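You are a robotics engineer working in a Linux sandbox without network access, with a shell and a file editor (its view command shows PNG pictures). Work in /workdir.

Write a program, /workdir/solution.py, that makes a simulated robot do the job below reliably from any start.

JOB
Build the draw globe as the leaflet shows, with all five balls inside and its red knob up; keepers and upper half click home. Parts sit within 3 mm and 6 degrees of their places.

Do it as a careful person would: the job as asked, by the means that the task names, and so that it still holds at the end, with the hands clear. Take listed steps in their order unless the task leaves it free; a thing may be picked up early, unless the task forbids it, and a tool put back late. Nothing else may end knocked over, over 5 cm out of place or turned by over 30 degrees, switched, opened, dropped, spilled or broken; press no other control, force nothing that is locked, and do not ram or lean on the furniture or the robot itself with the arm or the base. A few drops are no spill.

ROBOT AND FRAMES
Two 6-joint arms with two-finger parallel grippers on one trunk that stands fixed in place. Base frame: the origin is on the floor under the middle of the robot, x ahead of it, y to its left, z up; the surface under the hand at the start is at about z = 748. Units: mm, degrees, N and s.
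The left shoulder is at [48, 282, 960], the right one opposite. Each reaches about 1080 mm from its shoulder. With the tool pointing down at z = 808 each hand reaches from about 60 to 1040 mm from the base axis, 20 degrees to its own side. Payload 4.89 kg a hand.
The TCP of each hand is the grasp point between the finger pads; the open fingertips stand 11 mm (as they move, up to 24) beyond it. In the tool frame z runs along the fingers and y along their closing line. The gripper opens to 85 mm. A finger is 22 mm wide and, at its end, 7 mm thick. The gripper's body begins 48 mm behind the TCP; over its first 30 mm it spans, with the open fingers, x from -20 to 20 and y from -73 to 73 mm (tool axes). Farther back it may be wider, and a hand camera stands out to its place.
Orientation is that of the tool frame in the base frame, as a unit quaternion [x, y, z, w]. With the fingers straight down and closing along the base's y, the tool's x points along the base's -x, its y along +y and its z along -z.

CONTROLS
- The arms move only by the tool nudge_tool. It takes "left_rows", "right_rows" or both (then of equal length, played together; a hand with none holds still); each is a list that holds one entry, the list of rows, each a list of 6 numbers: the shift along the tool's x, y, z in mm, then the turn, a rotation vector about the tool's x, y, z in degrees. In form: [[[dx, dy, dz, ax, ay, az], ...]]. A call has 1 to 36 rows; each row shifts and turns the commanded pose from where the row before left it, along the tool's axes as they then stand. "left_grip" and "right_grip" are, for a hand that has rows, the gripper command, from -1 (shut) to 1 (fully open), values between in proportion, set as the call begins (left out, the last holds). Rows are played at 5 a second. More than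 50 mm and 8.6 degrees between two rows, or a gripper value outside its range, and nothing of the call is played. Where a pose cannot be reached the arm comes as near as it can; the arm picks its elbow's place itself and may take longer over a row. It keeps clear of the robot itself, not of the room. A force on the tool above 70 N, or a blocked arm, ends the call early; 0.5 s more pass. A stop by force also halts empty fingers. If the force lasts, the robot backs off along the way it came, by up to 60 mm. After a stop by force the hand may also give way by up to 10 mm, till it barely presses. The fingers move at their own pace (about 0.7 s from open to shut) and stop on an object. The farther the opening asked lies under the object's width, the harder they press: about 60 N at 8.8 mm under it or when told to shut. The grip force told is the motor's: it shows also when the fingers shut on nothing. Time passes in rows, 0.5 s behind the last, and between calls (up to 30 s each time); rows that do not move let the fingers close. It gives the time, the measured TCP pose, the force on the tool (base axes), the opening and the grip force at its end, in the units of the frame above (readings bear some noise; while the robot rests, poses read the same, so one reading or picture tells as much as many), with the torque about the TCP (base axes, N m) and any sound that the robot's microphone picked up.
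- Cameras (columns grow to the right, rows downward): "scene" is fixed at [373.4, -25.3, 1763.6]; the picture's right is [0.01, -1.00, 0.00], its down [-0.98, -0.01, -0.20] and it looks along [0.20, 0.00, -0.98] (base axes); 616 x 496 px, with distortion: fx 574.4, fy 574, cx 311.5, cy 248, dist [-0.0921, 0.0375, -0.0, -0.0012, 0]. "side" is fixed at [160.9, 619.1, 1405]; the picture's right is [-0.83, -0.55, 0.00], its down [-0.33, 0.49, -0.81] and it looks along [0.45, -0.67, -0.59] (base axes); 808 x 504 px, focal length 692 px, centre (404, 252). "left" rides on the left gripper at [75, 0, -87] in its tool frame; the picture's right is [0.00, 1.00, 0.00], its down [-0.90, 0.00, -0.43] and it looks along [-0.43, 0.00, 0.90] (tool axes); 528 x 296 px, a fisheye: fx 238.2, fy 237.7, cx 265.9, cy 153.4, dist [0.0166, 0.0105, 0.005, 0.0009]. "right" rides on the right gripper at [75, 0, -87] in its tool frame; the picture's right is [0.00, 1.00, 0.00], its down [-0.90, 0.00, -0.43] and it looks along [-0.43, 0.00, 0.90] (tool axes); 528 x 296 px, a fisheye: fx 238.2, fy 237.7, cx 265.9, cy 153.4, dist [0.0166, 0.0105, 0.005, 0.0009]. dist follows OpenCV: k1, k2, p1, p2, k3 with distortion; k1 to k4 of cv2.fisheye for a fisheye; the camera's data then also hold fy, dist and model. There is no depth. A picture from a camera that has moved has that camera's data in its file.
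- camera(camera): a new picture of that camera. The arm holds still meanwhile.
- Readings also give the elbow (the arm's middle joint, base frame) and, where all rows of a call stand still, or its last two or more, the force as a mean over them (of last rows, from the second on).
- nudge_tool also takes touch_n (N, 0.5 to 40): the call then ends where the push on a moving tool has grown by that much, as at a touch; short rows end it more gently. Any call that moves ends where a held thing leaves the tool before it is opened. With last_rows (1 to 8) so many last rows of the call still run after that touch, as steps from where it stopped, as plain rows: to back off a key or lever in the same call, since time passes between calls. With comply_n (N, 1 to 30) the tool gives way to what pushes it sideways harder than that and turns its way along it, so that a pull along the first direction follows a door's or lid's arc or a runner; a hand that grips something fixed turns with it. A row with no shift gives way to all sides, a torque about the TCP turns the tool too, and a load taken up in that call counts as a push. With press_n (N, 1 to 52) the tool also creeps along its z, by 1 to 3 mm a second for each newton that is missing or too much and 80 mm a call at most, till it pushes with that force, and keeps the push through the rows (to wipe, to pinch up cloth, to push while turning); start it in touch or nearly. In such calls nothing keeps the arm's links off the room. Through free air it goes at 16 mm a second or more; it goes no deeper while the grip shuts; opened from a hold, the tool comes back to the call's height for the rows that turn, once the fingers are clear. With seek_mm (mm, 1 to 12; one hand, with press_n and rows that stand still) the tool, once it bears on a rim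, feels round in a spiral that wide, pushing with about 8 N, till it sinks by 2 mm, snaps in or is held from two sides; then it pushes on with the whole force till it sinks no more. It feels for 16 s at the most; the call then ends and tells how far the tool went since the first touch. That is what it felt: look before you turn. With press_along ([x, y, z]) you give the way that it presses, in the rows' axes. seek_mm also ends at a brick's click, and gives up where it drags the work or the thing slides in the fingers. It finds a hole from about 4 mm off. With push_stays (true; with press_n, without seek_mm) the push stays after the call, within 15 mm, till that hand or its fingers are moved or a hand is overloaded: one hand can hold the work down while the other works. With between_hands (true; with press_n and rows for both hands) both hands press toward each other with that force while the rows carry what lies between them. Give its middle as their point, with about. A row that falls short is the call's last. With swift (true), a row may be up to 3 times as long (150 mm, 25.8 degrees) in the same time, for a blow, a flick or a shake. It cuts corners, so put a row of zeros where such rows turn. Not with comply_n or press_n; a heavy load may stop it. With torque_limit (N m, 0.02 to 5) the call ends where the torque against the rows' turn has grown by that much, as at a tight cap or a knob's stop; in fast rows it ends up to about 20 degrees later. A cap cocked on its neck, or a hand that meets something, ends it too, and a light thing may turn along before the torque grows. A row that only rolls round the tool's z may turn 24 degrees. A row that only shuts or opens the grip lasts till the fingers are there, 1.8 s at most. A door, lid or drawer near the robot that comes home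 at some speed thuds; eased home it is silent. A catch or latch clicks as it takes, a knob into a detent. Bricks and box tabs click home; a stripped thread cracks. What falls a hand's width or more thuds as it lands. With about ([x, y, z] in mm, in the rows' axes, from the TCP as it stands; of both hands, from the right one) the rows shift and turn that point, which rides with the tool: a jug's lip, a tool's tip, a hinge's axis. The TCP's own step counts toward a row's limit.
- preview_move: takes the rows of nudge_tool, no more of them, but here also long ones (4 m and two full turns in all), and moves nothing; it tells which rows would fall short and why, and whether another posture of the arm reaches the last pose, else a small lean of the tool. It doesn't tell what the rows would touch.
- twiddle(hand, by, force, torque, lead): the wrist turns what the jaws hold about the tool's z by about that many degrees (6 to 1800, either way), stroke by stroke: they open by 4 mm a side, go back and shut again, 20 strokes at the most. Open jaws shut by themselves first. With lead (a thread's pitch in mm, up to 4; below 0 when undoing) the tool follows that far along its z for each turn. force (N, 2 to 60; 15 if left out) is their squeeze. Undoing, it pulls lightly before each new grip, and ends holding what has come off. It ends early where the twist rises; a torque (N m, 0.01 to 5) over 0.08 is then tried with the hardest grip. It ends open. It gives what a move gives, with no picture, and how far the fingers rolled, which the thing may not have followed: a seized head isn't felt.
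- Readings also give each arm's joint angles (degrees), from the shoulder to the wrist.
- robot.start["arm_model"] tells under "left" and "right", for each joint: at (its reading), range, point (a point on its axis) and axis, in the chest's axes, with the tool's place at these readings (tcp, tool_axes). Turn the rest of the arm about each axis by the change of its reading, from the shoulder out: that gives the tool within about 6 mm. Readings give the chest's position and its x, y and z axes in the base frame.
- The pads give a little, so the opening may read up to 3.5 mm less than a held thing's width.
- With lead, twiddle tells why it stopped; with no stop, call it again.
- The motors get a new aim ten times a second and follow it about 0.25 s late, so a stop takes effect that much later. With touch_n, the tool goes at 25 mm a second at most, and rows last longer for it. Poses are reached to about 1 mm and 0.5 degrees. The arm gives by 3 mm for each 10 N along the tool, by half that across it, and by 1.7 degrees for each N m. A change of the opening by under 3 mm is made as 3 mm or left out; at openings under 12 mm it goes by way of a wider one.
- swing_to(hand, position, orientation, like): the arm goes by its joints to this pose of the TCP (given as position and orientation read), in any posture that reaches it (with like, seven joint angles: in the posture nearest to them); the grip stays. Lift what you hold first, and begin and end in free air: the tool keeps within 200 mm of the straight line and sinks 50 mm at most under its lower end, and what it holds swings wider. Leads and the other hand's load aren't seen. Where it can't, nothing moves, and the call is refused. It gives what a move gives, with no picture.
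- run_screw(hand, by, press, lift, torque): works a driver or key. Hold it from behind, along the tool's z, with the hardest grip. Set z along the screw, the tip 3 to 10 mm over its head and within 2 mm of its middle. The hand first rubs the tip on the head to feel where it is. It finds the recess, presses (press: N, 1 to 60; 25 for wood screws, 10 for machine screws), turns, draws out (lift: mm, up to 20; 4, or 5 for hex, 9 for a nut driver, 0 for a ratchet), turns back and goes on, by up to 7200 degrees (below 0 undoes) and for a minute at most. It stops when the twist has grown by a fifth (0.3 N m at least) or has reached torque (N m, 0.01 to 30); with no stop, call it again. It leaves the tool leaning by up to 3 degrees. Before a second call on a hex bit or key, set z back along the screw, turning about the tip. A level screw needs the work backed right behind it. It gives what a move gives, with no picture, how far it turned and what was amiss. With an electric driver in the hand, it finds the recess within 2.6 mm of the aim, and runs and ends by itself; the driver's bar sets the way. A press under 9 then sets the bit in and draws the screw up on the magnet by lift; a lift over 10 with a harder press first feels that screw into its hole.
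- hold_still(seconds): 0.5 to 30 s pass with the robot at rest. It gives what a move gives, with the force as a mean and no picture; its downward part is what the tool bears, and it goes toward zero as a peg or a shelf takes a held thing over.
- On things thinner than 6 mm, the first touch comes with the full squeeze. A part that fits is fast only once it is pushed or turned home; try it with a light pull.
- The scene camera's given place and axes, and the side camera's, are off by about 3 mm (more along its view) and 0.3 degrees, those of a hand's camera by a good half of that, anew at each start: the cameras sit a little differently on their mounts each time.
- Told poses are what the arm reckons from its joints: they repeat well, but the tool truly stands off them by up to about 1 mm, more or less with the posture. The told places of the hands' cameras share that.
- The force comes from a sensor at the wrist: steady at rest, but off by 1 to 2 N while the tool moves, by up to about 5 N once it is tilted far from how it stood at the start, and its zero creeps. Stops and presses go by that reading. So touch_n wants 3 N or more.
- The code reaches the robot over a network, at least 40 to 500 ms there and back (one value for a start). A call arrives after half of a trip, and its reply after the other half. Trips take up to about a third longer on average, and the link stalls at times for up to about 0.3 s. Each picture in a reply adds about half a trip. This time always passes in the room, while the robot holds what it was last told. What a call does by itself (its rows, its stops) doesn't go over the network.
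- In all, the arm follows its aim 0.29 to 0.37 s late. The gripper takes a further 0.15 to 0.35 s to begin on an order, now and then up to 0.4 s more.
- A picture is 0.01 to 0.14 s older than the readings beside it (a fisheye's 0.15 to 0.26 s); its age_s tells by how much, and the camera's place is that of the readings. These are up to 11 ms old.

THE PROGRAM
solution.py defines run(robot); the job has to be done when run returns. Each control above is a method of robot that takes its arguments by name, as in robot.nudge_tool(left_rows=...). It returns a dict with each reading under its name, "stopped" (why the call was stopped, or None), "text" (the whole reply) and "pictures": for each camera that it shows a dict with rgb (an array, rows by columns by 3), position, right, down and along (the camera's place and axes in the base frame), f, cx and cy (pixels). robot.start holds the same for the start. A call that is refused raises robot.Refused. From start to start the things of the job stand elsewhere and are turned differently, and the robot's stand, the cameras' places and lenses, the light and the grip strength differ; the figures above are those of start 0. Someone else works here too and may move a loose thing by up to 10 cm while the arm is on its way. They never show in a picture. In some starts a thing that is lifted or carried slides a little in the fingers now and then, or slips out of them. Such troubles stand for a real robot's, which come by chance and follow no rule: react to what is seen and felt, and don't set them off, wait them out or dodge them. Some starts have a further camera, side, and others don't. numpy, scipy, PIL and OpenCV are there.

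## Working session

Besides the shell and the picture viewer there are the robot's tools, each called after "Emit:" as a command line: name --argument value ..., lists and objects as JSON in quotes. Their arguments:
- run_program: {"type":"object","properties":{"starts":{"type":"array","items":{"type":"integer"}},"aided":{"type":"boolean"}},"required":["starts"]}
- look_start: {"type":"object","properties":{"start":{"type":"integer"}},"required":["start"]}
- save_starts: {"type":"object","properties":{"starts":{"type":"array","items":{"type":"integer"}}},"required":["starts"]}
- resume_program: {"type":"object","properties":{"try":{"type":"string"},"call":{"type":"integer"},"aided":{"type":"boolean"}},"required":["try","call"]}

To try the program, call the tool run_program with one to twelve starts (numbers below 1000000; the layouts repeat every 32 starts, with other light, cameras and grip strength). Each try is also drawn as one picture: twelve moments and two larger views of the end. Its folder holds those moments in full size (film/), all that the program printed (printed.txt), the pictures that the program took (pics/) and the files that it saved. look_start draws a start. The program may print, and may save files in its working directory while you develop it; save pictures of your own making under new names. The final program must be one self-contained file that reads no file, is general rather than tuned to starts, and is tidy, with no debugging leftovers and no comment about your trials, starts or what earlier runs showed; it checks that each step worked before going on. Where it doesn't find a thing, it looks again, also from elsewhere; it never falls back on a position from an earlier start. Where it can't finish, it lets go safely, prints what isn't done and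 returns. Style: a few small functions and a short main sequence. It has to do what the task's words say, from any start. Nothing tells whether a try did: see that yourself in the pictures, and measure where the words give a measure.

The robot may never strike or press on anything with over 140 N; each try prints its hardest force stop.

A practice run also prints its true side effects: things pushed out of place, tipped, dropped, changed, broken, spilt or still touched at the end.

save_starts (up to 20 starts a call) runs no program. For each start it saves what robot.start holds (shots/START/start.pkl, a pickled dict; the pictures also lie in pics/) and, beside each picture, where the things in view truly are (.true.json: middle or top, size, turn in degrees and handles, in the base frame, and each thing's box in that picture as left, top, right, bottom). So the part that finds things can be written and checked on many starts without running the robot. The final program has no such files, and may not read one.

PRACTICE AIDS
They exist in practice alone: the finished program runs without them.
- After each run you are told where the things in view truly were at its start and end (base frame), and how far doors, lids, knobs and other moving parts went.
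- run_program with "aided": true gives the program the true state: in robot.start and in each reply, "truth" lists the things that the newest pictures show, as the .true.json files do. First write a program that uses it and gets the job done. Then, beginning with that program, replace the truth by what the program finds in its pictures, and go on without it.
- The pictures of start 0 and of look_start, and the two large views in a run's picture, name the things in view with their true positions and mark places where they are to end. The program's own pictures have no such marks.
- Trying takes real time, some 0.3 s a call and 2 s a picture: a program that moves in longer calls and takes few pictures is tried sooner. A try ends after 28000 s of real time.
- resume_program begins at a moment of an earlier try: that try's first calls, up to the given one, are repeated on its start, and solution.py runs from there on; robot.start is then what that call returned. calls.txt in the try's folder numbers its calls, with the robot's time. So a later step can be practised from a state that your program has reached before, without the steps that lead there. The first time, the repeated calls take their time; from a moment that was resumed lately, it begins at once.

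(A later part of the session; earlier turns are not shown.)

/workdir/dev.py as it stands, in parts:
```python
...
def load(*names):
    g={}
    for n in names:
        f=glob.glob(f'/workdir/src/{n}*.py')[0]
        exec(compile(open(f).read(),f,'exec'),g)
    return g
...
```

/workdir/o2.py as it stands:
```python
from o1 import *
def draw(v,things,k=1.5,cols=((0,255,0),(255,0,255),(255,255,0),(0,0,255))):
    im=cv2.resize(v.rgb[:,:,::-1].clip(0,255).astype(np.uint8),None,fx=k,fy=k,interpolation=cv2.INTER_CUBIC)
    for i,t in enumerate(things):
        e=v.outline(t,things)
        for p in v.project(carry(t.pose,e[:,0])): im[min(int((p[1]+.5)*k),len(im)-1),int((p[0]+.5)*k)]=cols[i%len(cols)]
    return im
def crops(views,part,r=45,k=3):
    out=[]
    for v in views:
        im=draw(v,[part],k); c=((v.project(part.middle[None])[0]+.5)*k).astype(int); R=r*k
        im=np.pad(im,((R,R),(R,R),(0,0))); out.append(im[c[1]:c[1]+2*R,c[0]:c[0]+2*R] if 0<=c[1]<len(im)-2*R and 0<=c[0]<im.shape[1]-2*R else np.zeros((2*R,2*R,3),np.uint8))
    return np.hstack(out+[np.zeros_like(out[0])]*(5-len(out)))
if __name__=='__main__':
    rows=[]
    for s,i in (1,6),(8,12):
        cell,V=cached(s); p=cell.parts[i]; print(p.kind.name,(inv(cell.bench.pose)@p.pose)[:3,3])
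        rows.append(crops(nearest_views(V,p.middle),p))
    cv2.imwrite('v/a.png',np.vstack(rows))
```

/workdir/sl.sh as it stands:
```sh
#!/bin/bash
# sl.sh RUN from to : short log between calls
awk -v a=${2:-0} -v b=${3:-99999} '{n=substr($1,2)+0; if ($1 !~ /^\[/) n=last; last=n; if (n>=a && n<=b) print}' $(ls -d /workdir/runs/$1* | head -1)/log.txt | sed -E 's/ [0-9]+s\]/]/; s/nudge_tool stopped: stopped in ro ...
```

```bash
cd /workdir && cat tr.py lv.py | head -90; ls runs/021_start50 | head -20
```

```text
"""tr.py RUN call... : logged truth in the base's frame"""
import pickle,sys,glob,numpy as np
np.set_printoptions(precision=1,suppress=True,linewidth=200)
f=sorted(glob.glob(f'/workdir/runs/{sys.argv[1]}*'))[0]; C=sorted(int(x.split('/v')[-1][:-4]) for x in glob.glob(f+'/st/v*.pkl'))
B=None
for n in C:
    T=pickle.load(open(f'{f}/st/v{n}.pkl','rb'))[5]
    B=([t for t in T if t['name']=='draw globe base'] or [B])[0]
    if str(n) not in sys.argv[2:] and not(n==C[-1] and len(sys.argv)==2): continue
    a=np.radians(B['yaw']); R=np.array([[np.cos(a),np.sin(a),0],[-np.sin(a),np.cos(a),0],[0,0,1]]); o=np.array([*B['centre'][:2],740])
    print(n,'base',B['centre'],B['yaw'],*[f"{t['name'].split()[-1 if 'half' not in t['name'] else 0][:3]}{R@(t['centre']-o)}t{t.get('tilt')}" for t in T if t is not B and np.hypot(*(t['centre']-o)[:2])<110])
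"""lv.py RUN call[:x,y,r] ... : overlays the logged state on logged views -> v/a.png"""
from o2 import *
def restore(d,s):
    robot=types.SimpleNamespace(start=common.start(s%32)); cell=Cell(robot); K={k.name:k for k in [*PLACES,BASES]}
    if d['bench'] is not None:
        cell.bench=Part(BENCHES,d['bench']); cell.bench.doubt=1; cell.table.pose=d['bench']
    cell.around=[Thing(sh,w,db) for sh,w,db in zip((SHIRTS,OTHER_KIT,LEAFLET),d['around'],(4,3,4))]
    cell.parts=[Part(K[n],w) for n,w,f in d['parts']]; cell.base=cell.parts[0] if cell.parts else None
    for p,(n,w,f) in zip(cell.parts,d['parts']): p.fitted,p.doubt=f,1 if f else p.doubt
    for a,(m,o,b,t) in zip(cell.arms,d['arms']): a.mount,a.offset,a.bias,a.tool=m,o,b,t
    return cell
def folder(run): return sorted(glob.glob(f'/workdir/runs/{run}*'))[0]
def lstate(run,n):
    f=folder(run); return restore(pickle.load(open(f'{f}/st/{n}.pkl','rb')),int(f.split('start')[-1]))
def lview(run,n,cell=None):
    f=folder(run); name,p,gap,d,ld,truth=pickle.load(open(f'{f}/st/v{n}.pkl','rb'))
    c=cell or restore(d,int(f.split('start')[-1])); a=c.arms[name=='right']; a.reading=dict(a.reading); a.reading[name+'_finger_gap']=gap
    if ld and not cell: a.load=c.parts[ld]; a.hold=inv(a.tool)@a.load.pose
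    v=View(p,a); v.truth=truth; return c,v
def calls(run): return sorted(int(os.path.basename(x)[1:-4]) for x in glob.glob(folder(run)+'/st/v*.pkl'))
if __name__=='__main__':
    ims=[]
    for a in sys.argv[2:]:
        n,_,z=a.partition(':'); cell,v=lview(sys.argv[1],int(n))
        if z:
            x,y,r=map(int,z.split(',')); k=220/r; im=np.pad(draw(v,cell.parts,k),((440,440),(440,440),(0,0))); im=im[int(y*k)+440-185:int(y*k)+440+185,int(x*k)+440-330:int(x*k)+440+330]
        else: im=draw(v,cell.parts,1.25)
        ims.append(cv2.putText(im.copy(),n,(30,30),0,.8,(0,255,255),2))
    ims+=[np.zeros_like(ims[0])]*(len(ims)%2)
    cv2.imwrite('v/a.png',np.vstack([np.hstack(ims[i:i+2]) for i in range(0,len(ims),2)]))
calls.txt
film
film.png
log.txt
pics
printed.txt
solution.py
st
```

```bash
cd /workdir && python lv.py 021_start50 96 101 370 396 403 409 && python tr.py 021_start50 116 245 258 277 292 307 373 398
```

```text
Traceback (most recent call last):
  File "/workdir/lv.py", line 24, in <module>
    n,_,z=a.partition(':'); cell,v=lview(sys.argv[1],int(n))
                                   ~~~~~^^^^^^^^^^^^^^^^^^^^
  File "/workdir/lv.py", line 16, in lview
    f=folder(run); name,p,gap,d,ld,truth=pickle.load(open(f'{f}/st/v{n}.pkl','rb'))
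                                                     ~~~~^^^^^^^^^^^^^^^^^^^^^^^^^
FileNotFoundError: [Errno 2] No such file or directory: '/workdir/runs/021_start50/st/v370.pkl'
```

View /workdir/runs/021_start50/film.png

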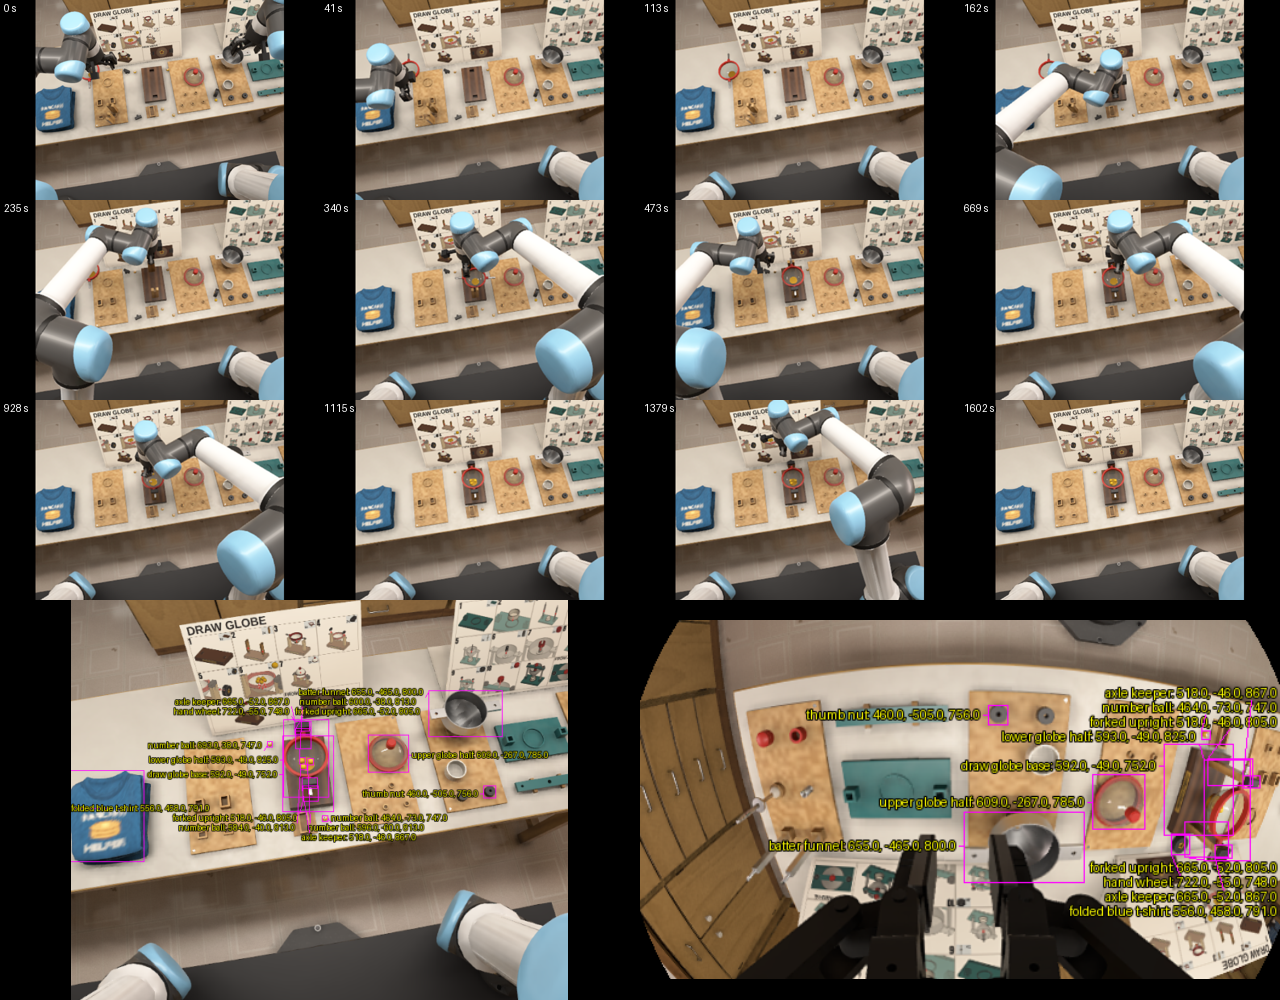

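```bash
cd /workdir && ls runs/021_start50/st | grep v | sed 's/v//; s/.pkl//' | sort -n | tr '\n' ' '; python tr.py 021_start50 116 245 258 277 292 307; cat o2.py
```

```text
3 6 9 11 13 15 17 19 21 23 26 28 30 32 34 36 38 40 43 45 47 50 54 57 64 66 68 70 72 75 79 83 90 92 94 96 98 101 105 108 114 116 119 121 123 125 127 129 132 136 139 145 147 150 152 154 157 161 164 172 174 176 178 180 183 187 197 199 201 204 208 211 219 221 224 226 228 231 235 238 243 245 247 256 258 261 271 273 275 277 280 290 292 295 305 307 309 311 313 316 320 323 329 331 333 336 340 343 349 351 353 356 360 363 369 371 373 375 377 379 381 383 385 388 390 392 394 396 398 401 403 405 407 409 411 413 415 417 419 421 423 425 427 429 431 433 435 437 439 441 443 445 447 449 451 453 455 457 459 461 463 465 116 base [604.0, -50.0, 752.0] -2.0 upr[-73.   -0.5  65. ]t0 upr[73.   0.5 65. ]t0 low[  3.4 -10.9  55. ]t0
245 base [600.0, -51.0, 752.0] -2.0 upr[-74.1   0.4  65. ]t1 upr[73.   0.5 65. ]t0 low[-4.  -0.1 86. ]t1 whe[ -9.7 -38.4 208. ]t15 kee[-76.1   0.3 127. ]t1 kee[ 73.    0.5 127. ]t0
258 base [592.0, -50.0, 752.0] -2.0 upr[-74.   -0.6  65. ]t1 upr[73.1 -0.5 65. ]t0 low[-3.  -1.1 86. ]t1 whe[ 94.1  -0.7 110. ]t1 kee[-75.   -0.6 127. ]t1 kee[ 73.1  -0.5 127. ]t0
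277 base [592.0, -50.0, 752.0] -2.0 upr[-75.1   0.4  65. ]t2 upr[73.   0.5 65. ]t0 low[ 2.   0.1 86. ]t0 whe[ 99.    1.5 110. ]t0 kee[-76.1   0.3 127. ]t2 kee[ 74.    0.6 127. ]t0
292 base [592.0, -49.0, 752.0] -2.0 upr[-74.1   0.4  65. ]t0 upr[73.1 -0.5 65. ]t0 low[ 1. -1. 85.]t1 whe[ 98.1  -0.6 110. ]t1 kee[-74.1   0.4 127. ]t0 kee[ 73.1  -0.5 127. ]t0
307 base [592.0, -49.0, 752.0] -2.0 upr[-74.1   0.4  65. ]t0 upr[73.1 -0.5 65. ]t0 low[ 1.  0. 85.]t1 kee[-74.1   0.4 127. ]t0 kee[ 73.1  -0.5 127. ]t0
from o1 import *
def draw(v,things,k=1.5,cols=((0,255,0),(255,0,255),(255,255,0),(0,0,255))):
    im=cv2.resize(v.rgb[:,:,::-1].clip(0,255).astype(np.uint8),None,fx=k,fy=k,interpolation=cv2.INTER_CUBIC)
    for i,t in enumerate(things):
        e=v.outline(t,things)
        for p in v.project(carry(t.pose,e[:,0])): im[min(int((p[1]+.5)*k),len(im)-1),int((p[0]+.5)*k)]=cols[i%len(cols)]
    return im
def crops(views,part,r=45,k=3):
    out=[]
    for v in views:
        im=draw(v,[part],k); c=((v.project(part.middle[None])[0]+.5)*k).astype(int); R=r*k
        im=np.pad(im,((R,R),(R,R),(0,0))); out.append(im[c[1]:c[1]+2*R,c[0]:c[0]+2*R] if 0<=c[1]<len(im)-2*R and 0<=c[0]<im.shape[1]-2*R else np.zeros((2*R,2*R,3),np.uint8))
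    return np.hstack(out+[np.zeros_like(out[0])]*(5-len(out)))
if __name__=='__main__':
    rows=[]
    for s,i in (1,6),(8,12):
        cell,V=cached(s); p=cell.parts[i]; print(p.kind.name,(inv(cell.bench.pose)@p.pose)[:3,3])
        rows.append(crops(nearest_views(V,p.middle),p))
    cv2.imwrite('v/a.png',np.vstack(rows))
```

```bash
cd /workdir && python lv.py 021_start50 94 96 98 101 256 258 290 292
```

```text
(no output)
```

View /workdir/v/a.png

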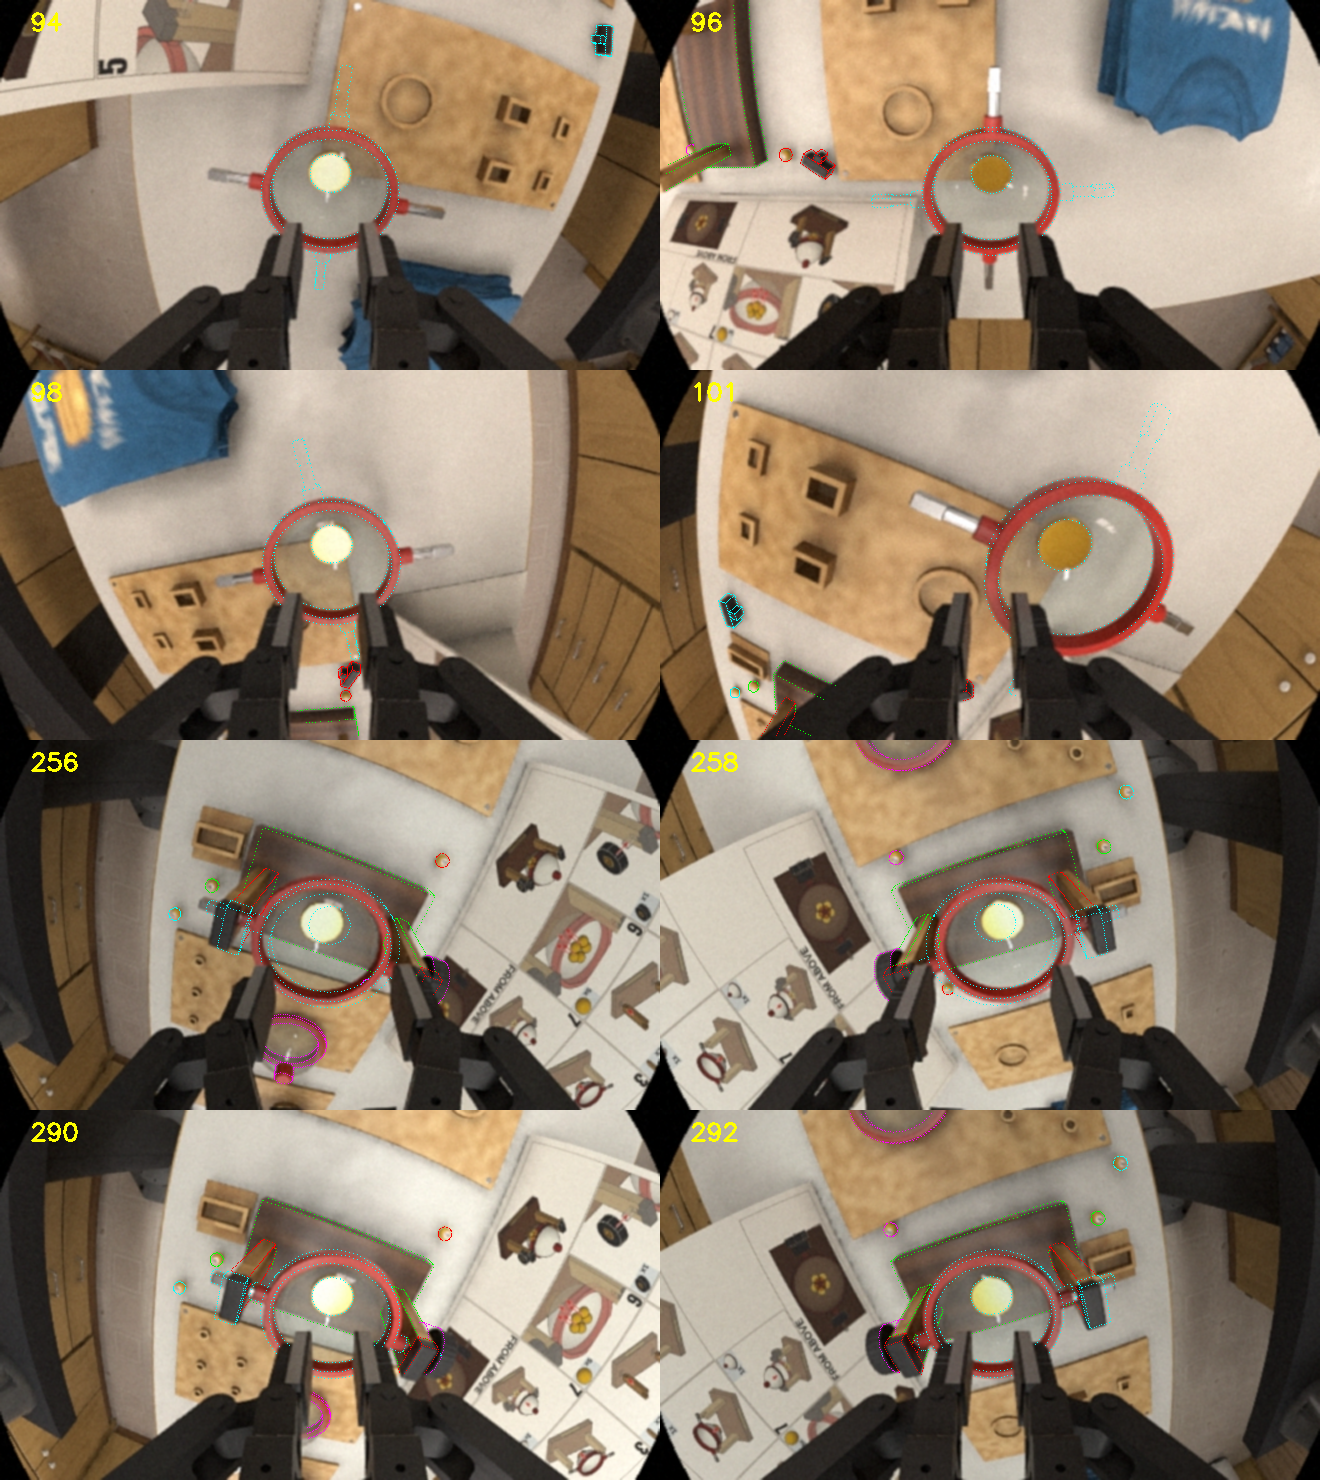

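```bash
cd /workdir && python lv.py 021_start50 369:266,153,60 371:266,153,60 373:266,153,60 375 388:266,153,60 390:266,153,60 
```

```text
(no output)
```

View /workdir/v/a.png

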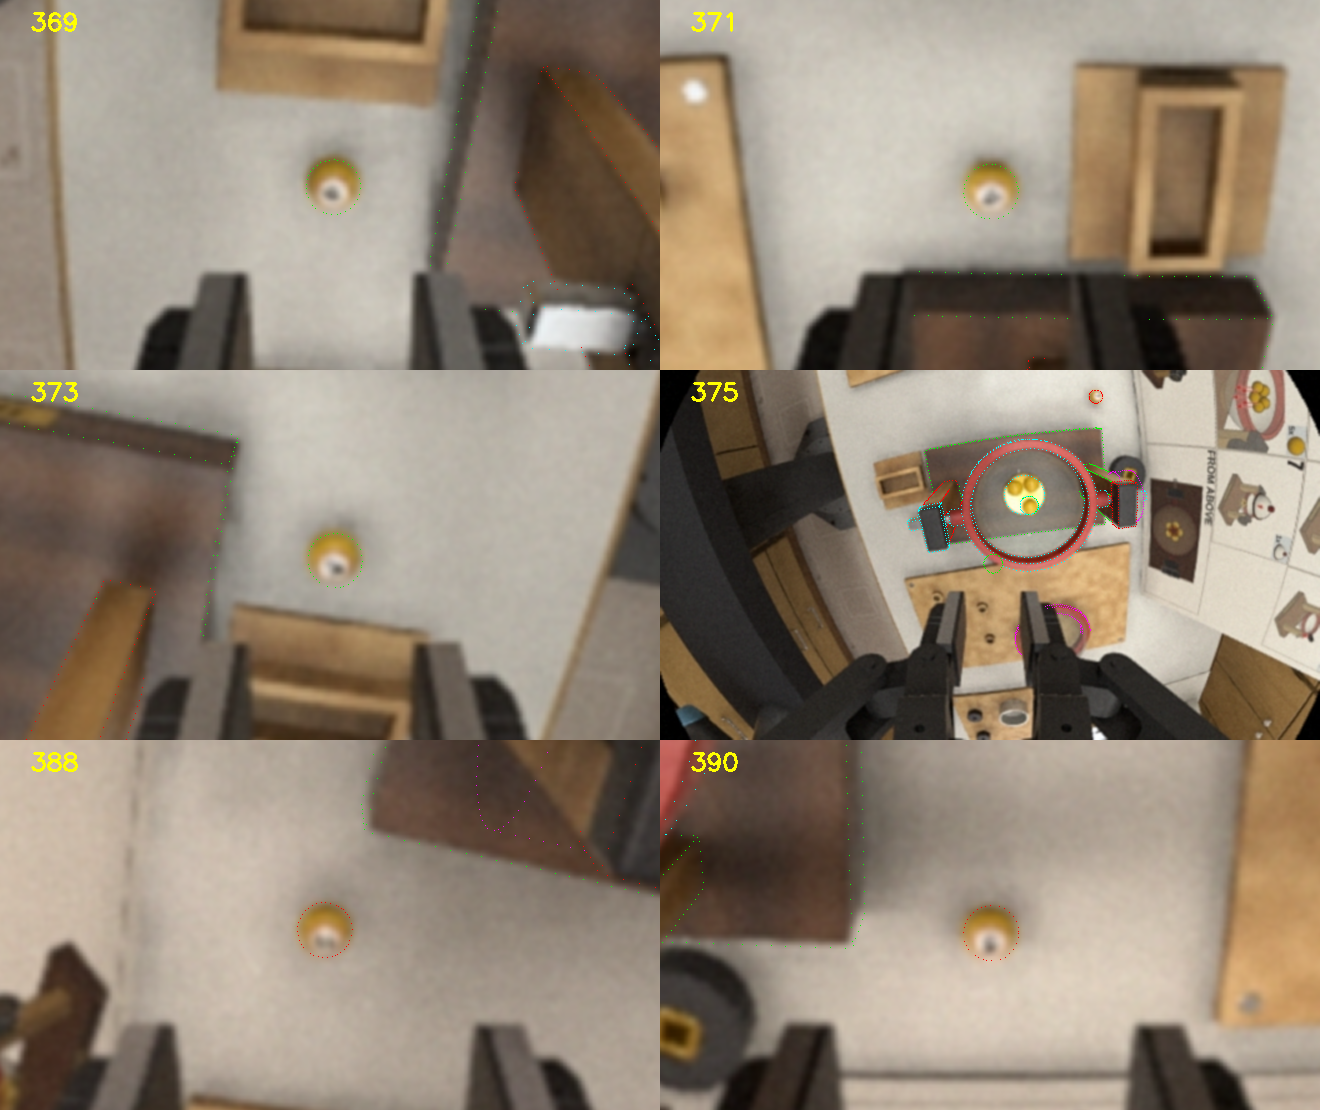

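```bash
cd /workdir && for s in 34 51; do python - <<EOF
import pickle,glob,numpy as np
f='/workdir/runs/021_start$s'; C=sorted(int(x.split('/v')[-1][:-4]) for x in glob.glob(f+'/st/v*.pkl'))
for n in C[-14:]:
    T=pickle.load(open(f'{f}/st/v{n}.pkl','rb'))[5]
    print($s,n,[t['centre'] for t in T if t['name']=='number ball'])
EOF
done; W=150 ./sl.sh 021_start34 200 2000 | grep -v 'like inspect' | head -190
```

```text
34 893 [[692.0, -32.0, 813.0], [698.0, -8.0, 813.0], [702.0, -22.0, 813.0], [679.0, -24.0, 813.0], [683.0, -9.0, 813.0]]
34 897 [[692.0, -32.0, 813.0], [698.0, -8.0, 813.0], [702.0, -22.0, 813.0], [679.0, -24.0, 813.0], [683.0, -9.0, 813.0]]
34 900 [[692.0, -32.0, 813.0], [698.0, -8.0, 813.0], [702.0, -22.0, 813.0], [679.0, -24.0, 813.0], [683.0, -9.0, 813.0]]
34 908 [[692.0, -32.0, 813.0], [698.0, -9.0, 813.0], [703.0, -23.0, 813.0], [680.0, -24.0, 813.0], [683.0, -9.0, 813.0]]
34 910 [[692.0, -32.0, 813.0], [698.0, -9.0, 813.0], [703.0, -23.0, 813.0], [680.0, -24.0, 813.0], [683.0, -9.0, 813.0]]
34 913 [[692.0, -32.0, 813.0], [698.0, -9.0, 813.0], [703.0, -23.0, 813.0], [680.0, -24.0, 813.0], [683.0, -9.0, 813.0]]
34 922 [[692.0, -32.0, 813.0], [698.0, -8.0, 813.0], [703.0, -22.0, 813.0], [680.0, -23.0, 813.0], [683.0, -9.0, 813.0]]
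34 924 [[692.0, -32.0, 813.0], [698.0, -8.0, 813.0], [703.0, -22.0, 813.0], [680.0, -23.0, 813.0], [683.0, -9.0, 813.0]]
34 927 [[692.0, -32.0, 813.0], [698.0, -8.0, 813.0], [703.0, -22.0, 813.0], [680.0, -23.0, 813.0], [683.0, -9.0, 813.0]]
34 936 [[692.0, -32.0, 813.0], [698.0, -7.0, 813.0], [703.0, -21.0, 813.0], [680.0, -23.0, 813.0], [683.0, -9.0, 813.0]]
34 938 [[692.0, -32.0, 813.0], [698.0, -7.0, 813.0], [703.0, -21.0, 813.0], [680.0, -23.0, 813.0], [683.0, -9.0, 813.0]]
34 941 [[692.0, -32.0, 813.0], [698.0, -7.0, 813.0], [703.0, -21.0, 813.0], [680.0, -23.0, 813.0], [683.0, -9.0, 813.0]]
34 950 [[692.0, -32.0, 813.0], [698.0, -6.0, 813.0], [702.0, -21.0, 813.0], [680.0, -23.0, 813.0], [683.0, -9.0, 813.0]]
34 952 [[692.0, -32.0, 813.0], [698.0, -6.0, 813.0], [702.0, -21.0, 813.0], [680.0, -23.0, 813.0], [683.0, -9.0, 813.0]]
51 469 [[689.0, 19.0, 813.0], [709.0, 34.0, 813.0], [684.0, 33.0, 813.0], [704.0, 20.0, 813.0], [697.0, 42.0, 813.0]]
51 471 [[689.0, 19.0, 813.0], [709.0, 34.0, 813.0], [684.0, 33.0, 813.0], [704.0, 20.0, 813.0], [697.0, 42.0, 813.0]]
51 473 [[689.0, 19.0, 813.0], [709.0, 34.0, 813.0], [684.0, 33.0, 813.0], [704.0, 20.0, 813.0], [697.0, 42.0, 813.0]]
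51 475 [[689.0, 19.0, 813.0], [709.0, 34.0, 813.0], [684.0, 33.0, 813.0], [704.0, 20.0, 813.0], [697.0, 42.0, 813.0]]
51 477 [[689.0, 19.0, 813.0], [709.0, 34.0, 813.0], [684.0, 33.0, 813.0], [704.0, 20.0, 813.0], [697.0, 42.0, 813.0]]
51 479 [[689.0, 19.0, 813.0], [709.0, 34.0, 813.0], [684.0, 33.0, 813.0], [704.0, 20.0, 813.0], [697.0, 42.0, 813.0]]
51 482 [[689.0, 19.0, 813.0], [709.0, 34.0, 813.0], [684.0, 33.0, 813.0], [704.0, 20.0, 813.0], [697.0, 42.0, 813.0]]
51 486 [[689.0, 19.0, 813.0], [709.0, 34.0, 813.0], [684.0, 33.0, 813.0], [704.0, 20.0, 813.0], [697.0, 42.0, 813.0]]
51 489 [[689.0, 19.0, 813.0], [709.0, 34.0, 813.0], [684.0, 33.0, 813.0], [704.0, 20.0, 813.0], [697.0, 42.0, 813.0]]
51 497 [[690.0, 18.0, 813.0], [709.0, 33.0, 813.0], [686.0, 32.0, 813.0], [705.0, 19.0, 813.0], [698.0, 42.0, 813.0]]
51 499 [[690.0, 18.0, 813.0], [709.0, 33.0, 813.0], [686.0, 32.0, 813.0], [705.0, 19.0, 813.0], [698.0, 42.0, 813.0]]
51 502 [[690.0, 18.0, 813.0], [709.0, 33.0, 813.0], [686.0, 32.0, 813.0], [705.0, 19.0, 813.0], [698.0, 42.0, 813.0]]
51 511 [[690.0, 18.0, 813.0], [709.0, 33.0, 813.0], [686.0, 32.0, 813.0], [705.0, 19.0, 813.0], [697.0, 42.0, 813.0]]
51 513 [[690.0, 18.0, 813.0], [709.0, 33.0, 813.0], [686.0, 32.0, 813.0], [705.0, 19.0, 813.0], [697.0, 42.0, 813.0]]
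[203] held gap 33.9
[206] sighted 0.58 [-0.2 -0.1 -0.0] err[0.9 2.7 0.1] tilt 0/2 yaw -90/90.0
[208] touch
[208] short 0.5 F [1.6 -3.7 -1.7]
[209] press 15 moved [0.5 0.4 -0.3] clicked False
[210] press 25 moved [0.4 0.1 0.1] clicked False
[215] touch
[216] press 30 moved [0.4 -0.4 -0.4] clicked False
[217] press 42 moved [0.4 -0.5 -0.2] clicked False
[218] press 52 moved [0.0 -0.1 -0.1] clicked False
[224] like check_globe base 1.32 err[0.1 -0.5 0.0] tilt 0/0 yaw -90/-90.0
[224] globe low[0.8 0.2] upr[0.5 0.1] upr[-0.7 0.1] kee[3.4 0.3] kee[-0.7 0.6] base moved [-0.2 0.1 -0.2]
[224] like fit_one keeper 0.87 err[0.3 0.2 -1.0] tilt 1/0 yaw -90/90.0
[224] == lead lower half [-0.0 0.8 0.0]
[228] sighted 0.47 [1.0 -0.1 -0.3] 
[240] like check_globe base 1.37 err[0.3 -0.6 0.0] tilt 0/0 yaw -90/-90.0
[240] globe low[-0.4 0.3] upr[0.7 0.1] upr[-0.4 0.1] kee[1.3 0.6] kee[-0.4 0.2] base moved [0.1 0.2 -0.2]
[240] == hand wheel (real 738s cpu 112s)
[247] like relocate hand wheel 1.18 err[1.0 0.2 0.6] tilt 86/0 yaw -127/-127.0
[247] pick left cost 0.4 tilt 0/0 w 43 at [-182.2 91.0 21.6] up [-0.0 1.0 -0.0]
[250] there True hand wheel edge 0.61 err[1.0 0.3 0.6] tilt 90/0 yaw -127/-127.0
[255] held gap 42.3
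[256] nudge_tool stopped: stopped in row 35 (left hand): the held thing left the tool | heard: thud
[257] !! TROUBLE it slipped out of the fingers in ['fit_one', 'insert', 'go', 'play']
[259] == hand wheel (real 771s cpu 115s)
[266] like relocate hand wheel 0.29 err[0.8 26.7 -13.1] tilt 0/83 yaw -5/126.0
[272] like relocate hand wheel 0.09 err[32.3 76.5 90.0] tilt 11/83 yaw 179/126.0
[272] !! TROUBLE it is not where it was in ['g', 'fit_one', 'fetch', 'inspect']
[272] == hand wheel (real 824s cpu 139s)
[306] stock bas[1 0 0] low[1 0 110] upr[1 72 6] upr[0 -72 6] kee[2 72 130] kee[1 -73 130] upp[36 -212 8] han[188 -407 113] bal[-71 82 8] bal[100 -295 
[312] like relocate hand wheel 0.00 err[191.0 -264.7 93.4] tilt 15/83 yaw -112/126.0
[312] !! TROUBLE it is not where it was in ['g', 'fit_one', 'search', 'inspect']
[312] == hand wheel (real 919s cpu 171s)
[346] stock bas[1 0 0] low[1 0 110] upr[1 72 6] upr[0 -72 6] kee[2 72 130] kee[1 -73 130] upp[36 -212 8] han[138 -446 100] bal[-71 82 8] bal[-118 -189
[352] like relocate hand wheel 0.00 err[134.4 -301.0 78.6] tilt 63/83 yaw -141/126.0
[358] like relocate hand wheel 0.11 err[37.1 -406.1 8.0] tilt 69/83 yaw -89/126.0
[358] !! TROUBLE it is not where it was in ['g', 'fit_one', 'search', 'inspect']
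[358] == hand wheel (real 1033s cpu 208s)
[392] stock bas[1 0 0] low[1 0 110] upr[1 72 6] upr[0 -72 6] kee[2 72 130] kee[1 -73 130] upp[36 -212 8] han[161 -414 71] bal[-72 81 4] bal[100 -295 1
[398] like relocate hand wheel 0.01 err[165.1 -272.4 47.2] tilt 120/83 yaw -127/126.0
[398] !! TROUBLE it is not where it was in ['g', 'fit_one', 'search', 'inspect']
[398] == hand wheel (real 1142s cpu 250s)
[432] stock bas[1 0 0] low[1 0 110] upr[1 72 6] upr[0 -72 6] kee[2 72 130] kee[1 -73 130] upp[35 -212 8] han[185 -405 107] bal[-71 82 8] bal[100 -295 
[438] like relocate hand wheel 0.00 err[181.5 -259.7 82.4] tilt 90/83 yaw -114/126.0
[438] !! TROUBLE it is not where it was in ['g', 'fit_one', 'search', 'inspect']
[438] == hand wheel (real 1251s cpu 289s)
[472] stock bas[1 0 0] low[1 0 110] upr[1 72 6] upr[0 -72 6] kee[2 72 130] kee[1 -73 130] upp[36 -212 8] han[139 -445 104] bal[-72 82 8] bal[-118 -190
[478] like relocate hand wheel 0.00 err[134.4 -301.2 82.1] tilt 49/83 yaw -144/126.0
[484] like relocate hand wheel 0.29 err[97.3 -301.8 102.8] tilt 96/83 yaw 138/126.0
[490] like relocate hand wheel 0.13 err[188.9 -405.7 89.6] tilt 33/83 yaw -174/126.0
[490] !! TROUBLE it is not where it was in ['g', 'fit_one', 'search', 'inspect']
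[490] == hand wheel (real 1411s cpu 348s)
[524] stock bas[1 0 0] low[1 0 110] upr[1 72 6] upr[0 -72 6] kee[2 72 130] kee[1 -73 130] upp[36 -212 8] han[173 -415 91] bal[-72 81 4] bal[100 -295 1
[530] like relocate hand wheel 0.01 err[173.0 -270.3 68.5] tilt 65/83 yaw 53/126.0
[530] !! TROUBLE it is not where it was in ['g', 'fit_one', 'search', 'inspect']
[530] == hand wheel (real 1519s cpu 388s)
[564] stock bas[1 0 0] low[1 0 110] upr[1 72 6] upr[0 -72 6] kee[2 72 130] kee[1 -73 130] upp[35 -212 8] han[185 -405 107] bal[-71 82 8] bal[-118 -189
[570] like relocate hand wheel 0.00 err[183.3 -261.1 83.7] tilt 56/83 yaw 64/126.0
[570] !! TROUBLE it is not where it was in ['g', 'fit_one', 'search', 'inspect']
[570] == hand wheel (real 1620s cpu 425s)
[604] stock bas[1 0 0] low[1 0 110] upr[1 72 6] upr[0 -72 6] kee[2 72 130] kee[1 -73 130] upp[35 -212 8] han[-11 -149 30] bal[-72 82 8] bal[-118 -190 
[610] like relocate hand wheel 0.28 err[-12.8 -3.6 7.6] tilt 57/83 yaw 9/126.0
[616] like relocate hand wheel 0.05 err[5.8 37.6 69.6] tilt 7/83 yaw 32/126.0
[622] like relocate hand wheel 1.10 err[1.2 -0.4 -0.4] tilt 85/83 yaw -59/126.0
[622] == hand wheel (real 1764s cpu 475s)
[628] like relocate hand wheel 1.12 err[1.2 -0.4 -0.3] tilt 85/83 yaw -58/126.0
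[628] pick right cost 3.6 tilt 16/60 w 43 at [1.5 -145.0 21.7] up [-1.0 -0.3 0.1]
[631] there True hand wheel edge 0.51 err[1.2 -0.4 -0.1] tilt 84/83 yaw -56/126.0
[636] held gap 42.3
[639] sighted 0.61 [-0.0 0.4 -0.3] err[0.8 0.1 0.9] tilt 90/90 yaw 90/-90.0
[641] short -6.0 F [-0.3 -2.4 6.7]
[643] touch
[650] like check_globe base 1.31 err[0.4 0.3 0.0] tilt 0/0 yaw -90/-90.0
[650] globe low[-1.4 0.4] upr[1.1 0.3] upr[-0.6 -0.3] kee[1.1 0.4] kee[0.6 1.1] han[0.0 0.8] base moved [-0.8 0.1 -0.1]
[650] like fit_one hand wheel 1.27 err[0.7 -0.3 0.2] tilt 90/90 yaw 90/-90.0
[650] == ball (real 1812s cpu 480s)
[656] like relocate ball 0.90 err[0.9 -0.4 0.5] tilt 0/0 yaw 85/155.0
[656] pick right cost 0.3 tilt 0/0 w 15 at [100.0 -295.1 15.5] up [0.0 0.0 1.0]
[659] there True ball edge 0.35 err[0.9 -0.4 0.5] tilt 0/0 yaw 0/155.0
[664] held gap 14.7
[666] sighted 0.57 [-0.2 0.1 -0.0] err[1.0 -0.7 -0.2] tilt 0/0 yaw 90/-116.0
[668] short -2.5 F [-0.4 0.4 0.3]
[670] == ball (real 1844s cpu 483s)
[676] like relocate ball 0.02 err[121.8 46.4 4.1] tilt 0/0 yaw -167/37.0
[676] like relocate ball 0.93 err[0.4 0.1 0.5] tilt 0/0 yaw -10/37.0
[676] pick right cost 0.2 tilt 0/0 w 15 at [-118.3 -189.2 15.5] up [0.0 0.0 1.0]
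[679] there True ball edge 0.46 err[0.4 0.3 0.5] tilt 0/0 yaw 0/37.0
[684] held gap 14.7
[686] sighted 0.57 [-0.2 0.2 -0.0] err[1.3 -0.1 0.4] tilt 1/0 yaw -60/-22.0
[688] short -2.5 F [-0.8 0.6 0.3]
[690] == ball (real 1877s cpu 487s)
[696] like relocate ball 0.84 err[0.9 -0.5 3.2] tilt 0/0 yaw 114/76.0
[696] pick right cost 0.1 tilt 0/0 w 15 at [-142.7 -103.8 10.2] up [0.0 0.0 1.0]
[699] there True ball edge 0.40 err[0.9 -0.6 0.5] tilt 0/0 yaw 0/76.0
[704] held gap 14.7
[706] sighted 0.55 [-0.1 0.1 -0.1] err[1.0 -0.1 0.5] tilt 1/1 yaw -90/-14.0
[708] short -2.5 F [-0.9 0.8 0.6]
[710] == ball (real 1904s cpu 489s)
[717] like relocate ball 1.09 err[1.8 0.2 0.5] tilt 0/75 yaw 164/-158.0
[717] pick left cost 0.3 tilt 0/0 w 15 at [-70.4 81.8 7.5] up [0.0 0.0 1.0]
[720] there True ball edge 0.37 err[1.5 0.3 0.5] tilt 0/75 yaw 0/-158.0
[725] held gap 14.7
[727] sighted 0.50 [-0.5 0.4 -0.2] err[1.0 -0.3 -0.3] tilt 0/74 yaw -0/-158.0
[729] short -2.5 F [0.5 -0.2 0.4]
[731] == ball (real 1934s cpu 491s)
[764] stock bas[1 1 0] low[1 2 110] upr[1 71 6] upr[0 -71 6] kee[2 73 130] kee[2 -73 130] han[1 -90 110] bal[1 2 104] bal[1 2 104] bal[1 2 104] bal[1 
[770] like relocate ball 0.82 err[1.0 -0.5 3.9] tilt 0/0 yaw 85/-144.0
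[770] == ball (real 1990s cpu 503s)
[776] like relocate ball 0.81 err[0.8 -0.3 3.8] tilt 0/0 yaw 0/-144.0
[776] pick right cost 2.3 tilt 15/15 w 15 at [45.8 -309.9 10.8] up [0.0 0.0 1.0]
[779] there True ball edge 0.62 err[0.8 -0.3 3.5] tilt 0/0 yaw 0/-144.0
[784] held gap 14.7
[786] sighted 0.54 [-0.2 0.0 -0.3] err[0.9 -0.6 2.4] tilt 0/0 yaw -90/126.0
[788] short -2.5 F [-0.8 -0.5 0.2]
[790] == ball (real 2018s cpu 505s)
[824] stock bas[1 1 0] low[1 2 110] upr[1 71 6] upr[0 -71 6] kee[2 73 130] kee[2 -73 130] han[1 -90 110] bal[1 2 104] bal[1 2 104] bal[1 2 104] bal[1 
[824] == upper half (real 2064s cpu 517s)
[830] like relocate upper half 1.07 err[1.0 -0.9 -0.5] tilt 0/0 yaw -43/96.0
[830] pick right cost 0.0 tilt 0/0 w 24 at [35.2 -211.5 8.0] up [0.0 -0.0 1.0]
[833] there True upper half edge 0.56 err[1.0 -1.0 -0.5] tilt 0/0 yaw -43/96.0
[838] held gap 23.7
[840] sighted 0.52 [0.1 0.3 -0.1] err[1.0 0.3 -1.0] tilt 0/0 yaw -0/139.0
[842] touch
[842] short 6.5 F [-1.2 0.2 2.4]
[843] press 10 moved [-1.7 0.9 -0.3] clicked False
[843] NOT IN
[848] like check_globe base 1.09 err[0.2 0.5 0.0] tilt 0/0 yaw -90/-90.0
[848] globe low[-1.5 0.5] upr[0.4 0.2] upr[1.6 0.3] kee[-0.3 0.6] kee[0.2 0.3] han[0.1 0.9] base moved [-0.3 -0.2 0.1]
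[850] sighted 0.53 [0.0 -0.0 -0.0] err[1.2 -0.9 3.7] tilt 0/1 yaw -0/139.0
[852] touch
[852] short 6.1 F [-0.3 0.5 2.1]
[853] press 10 moved [-1.7 1.0 -0.2] clicked False
[853] NOT IN
[858] like check_globe base 1.18 err[0.3 -0.2 0.0] tilt 0/0 yaw -90/-90.0
[858] globe low[-2.0 0.5] upr[-0.1 0.4] upr[2.0 0.8] kee[-0.9 0.5] kee[-0.3 0.3] han[1.0 0.2] base moved [0.7 0.1 0.0]
[860] sighted 0.51 [-0.0 0.2 -0.0] err[1.5 -0.7 3.3] tilt 0/0 yaw -0/139.0
[862] touch
[862] short 6.1 F [-0.6 1.1 2.0]
[863] press 10 moved [-2.0 -0.3 0.0] clicked False
[863] NOT IN
[868] like check_globe base 1.12 err[0.4 -0.9 0.0] tilt 0/0 yaw -90/-90.0
[868] globe low[-1.2 0.3] upr[-0.4 0.2] upr[0.1 0.0] kee[-0.9 0.6] kee[-1.0 -0.0] han[1.4 0.5] base moved [0.7 0.1 0.2]
[870] sighted 0.55 [0.1 -0.0 -0.7] err[1.1 -0.5 4.0] tilt 1/1 yaw -30/109.0
[872] touch
[872] short 6.6 F [0.3 0.9 2.1]
[873] press 10 moved [-0.1 -1.5 -0.1] clicked False
[873] NOT IN
[878] like check_globe base 1.08 err[0.7 -1.0 0.0] tilt 0/0 yaw -90/-90.0
[878] globe low[-1.3 0.4] upr[-0.2 0.6] upr[1.2 0.7] kee[-0.8 0.7] kee[-1.1 -0.0] han[1.5 0.5] base moved [0.2 0.3 -0.1]
[878] !! TROUBLE it does not go in in ['repeat', 'g', 'fit_one', 'insert']
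[882] touch
[882] short 5.6 F [-1.2 0.8 2.1]
[884] == upper half (real 2365s cpu 533s)
[890] like relocate upper half 1.08 err[0.6 -0.2 -0.5] tilt 0/0 yaw -50/89.0
[890] pick right cost 0.0 tilt 0/0 w 24 at [-1.2 -209.7 8.0] up [0.0 -0.0 1.0]
[893] there True upper half edge 0.54 err[0.6 -0.3 -0.5] tilt 0/0 yaw -50/89.0
[898] held gap 23.7
[900] sighted 0.48 [-0.1 0.0 0.1] err[0.6 -0.3 -0.8] tilt 0/1 yaw -0/138.0
[902] touch
[902] short 1.2 F [-1.1 0.8 2.6]
[903] press 25 moved [0.5 0.4 -0.5] clicked False
[904] | heard: snap
[904] press 40 moved [0.2 0.5 -1.8] clicked True
[910] like check_globe base 1.24 err[0.6 -1.2 0.0] tilt 0/0 yaw -90/-90.0
[910] globe low[-1.8 0.8] upr[-0.7 0.5] upr[-1.6 -0.3] kee[0.1 1.1] kee[-1.2 0.5] han[1.8 0.5] upp[-2.0 0.4] base moved [0.1 -0.1 0.1]
[910] == lead hand wheel [0.0 7.8 0.0]
[913] sighted 0.48 [-0.1 1.0 -0.2] 
[924] like check_globe base 1.40 err[0.6 -0.6 0.0] tilt 0/0 yaw -90/-90.0
[924] globe low[-1.7 0.7] upr[-0.4 0.6] upr[-1.6 -0.4] kee[0.5 0.9] kee[-0.2 0.7] han[0.8 0.6] upp[-2.0 0.4] base moved [-0.6 0.1 0.1]
[924] == lead hand wheel [-0.0 6.8 0.0]
[927] sighted 0.49 [-0.1 0.7 -0.0] 
[938] like check_globe base 1.42 err[0.4 -0.7 0.0] tilt 0/0 yaw -90/-90.0
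[938] globe low[-1.7 0.9] upr[-0.4 0.6] upr[-1.8 -0.3] kee[0.6 0.9] kee[-0.1 0.7] han[0.8 0.6] upp[-1.7 0.4] base moved [0.1 -0.2 -0.1]
[938] == lead hand wheel [0.0 6.8 0.0]
[941] sighted 0.49 [-0.1 0.8 0.0] 
[952] like check_globe base 1.45 err[0.6 -0.3 0.0] tilt 0/0 yaw -90/-90.0
[952] globe low[-1.6 1.0] upr[0.0 0.6] upr[-0.5 -0.1] kee[1.0 0.7] kee[-0.0 0.8] han[0.2 0.5] upp[-1.5 0.5] base moved [-0.4 0.2 -0.1]
[953] END real 2535s cpu 550s rss 425
```

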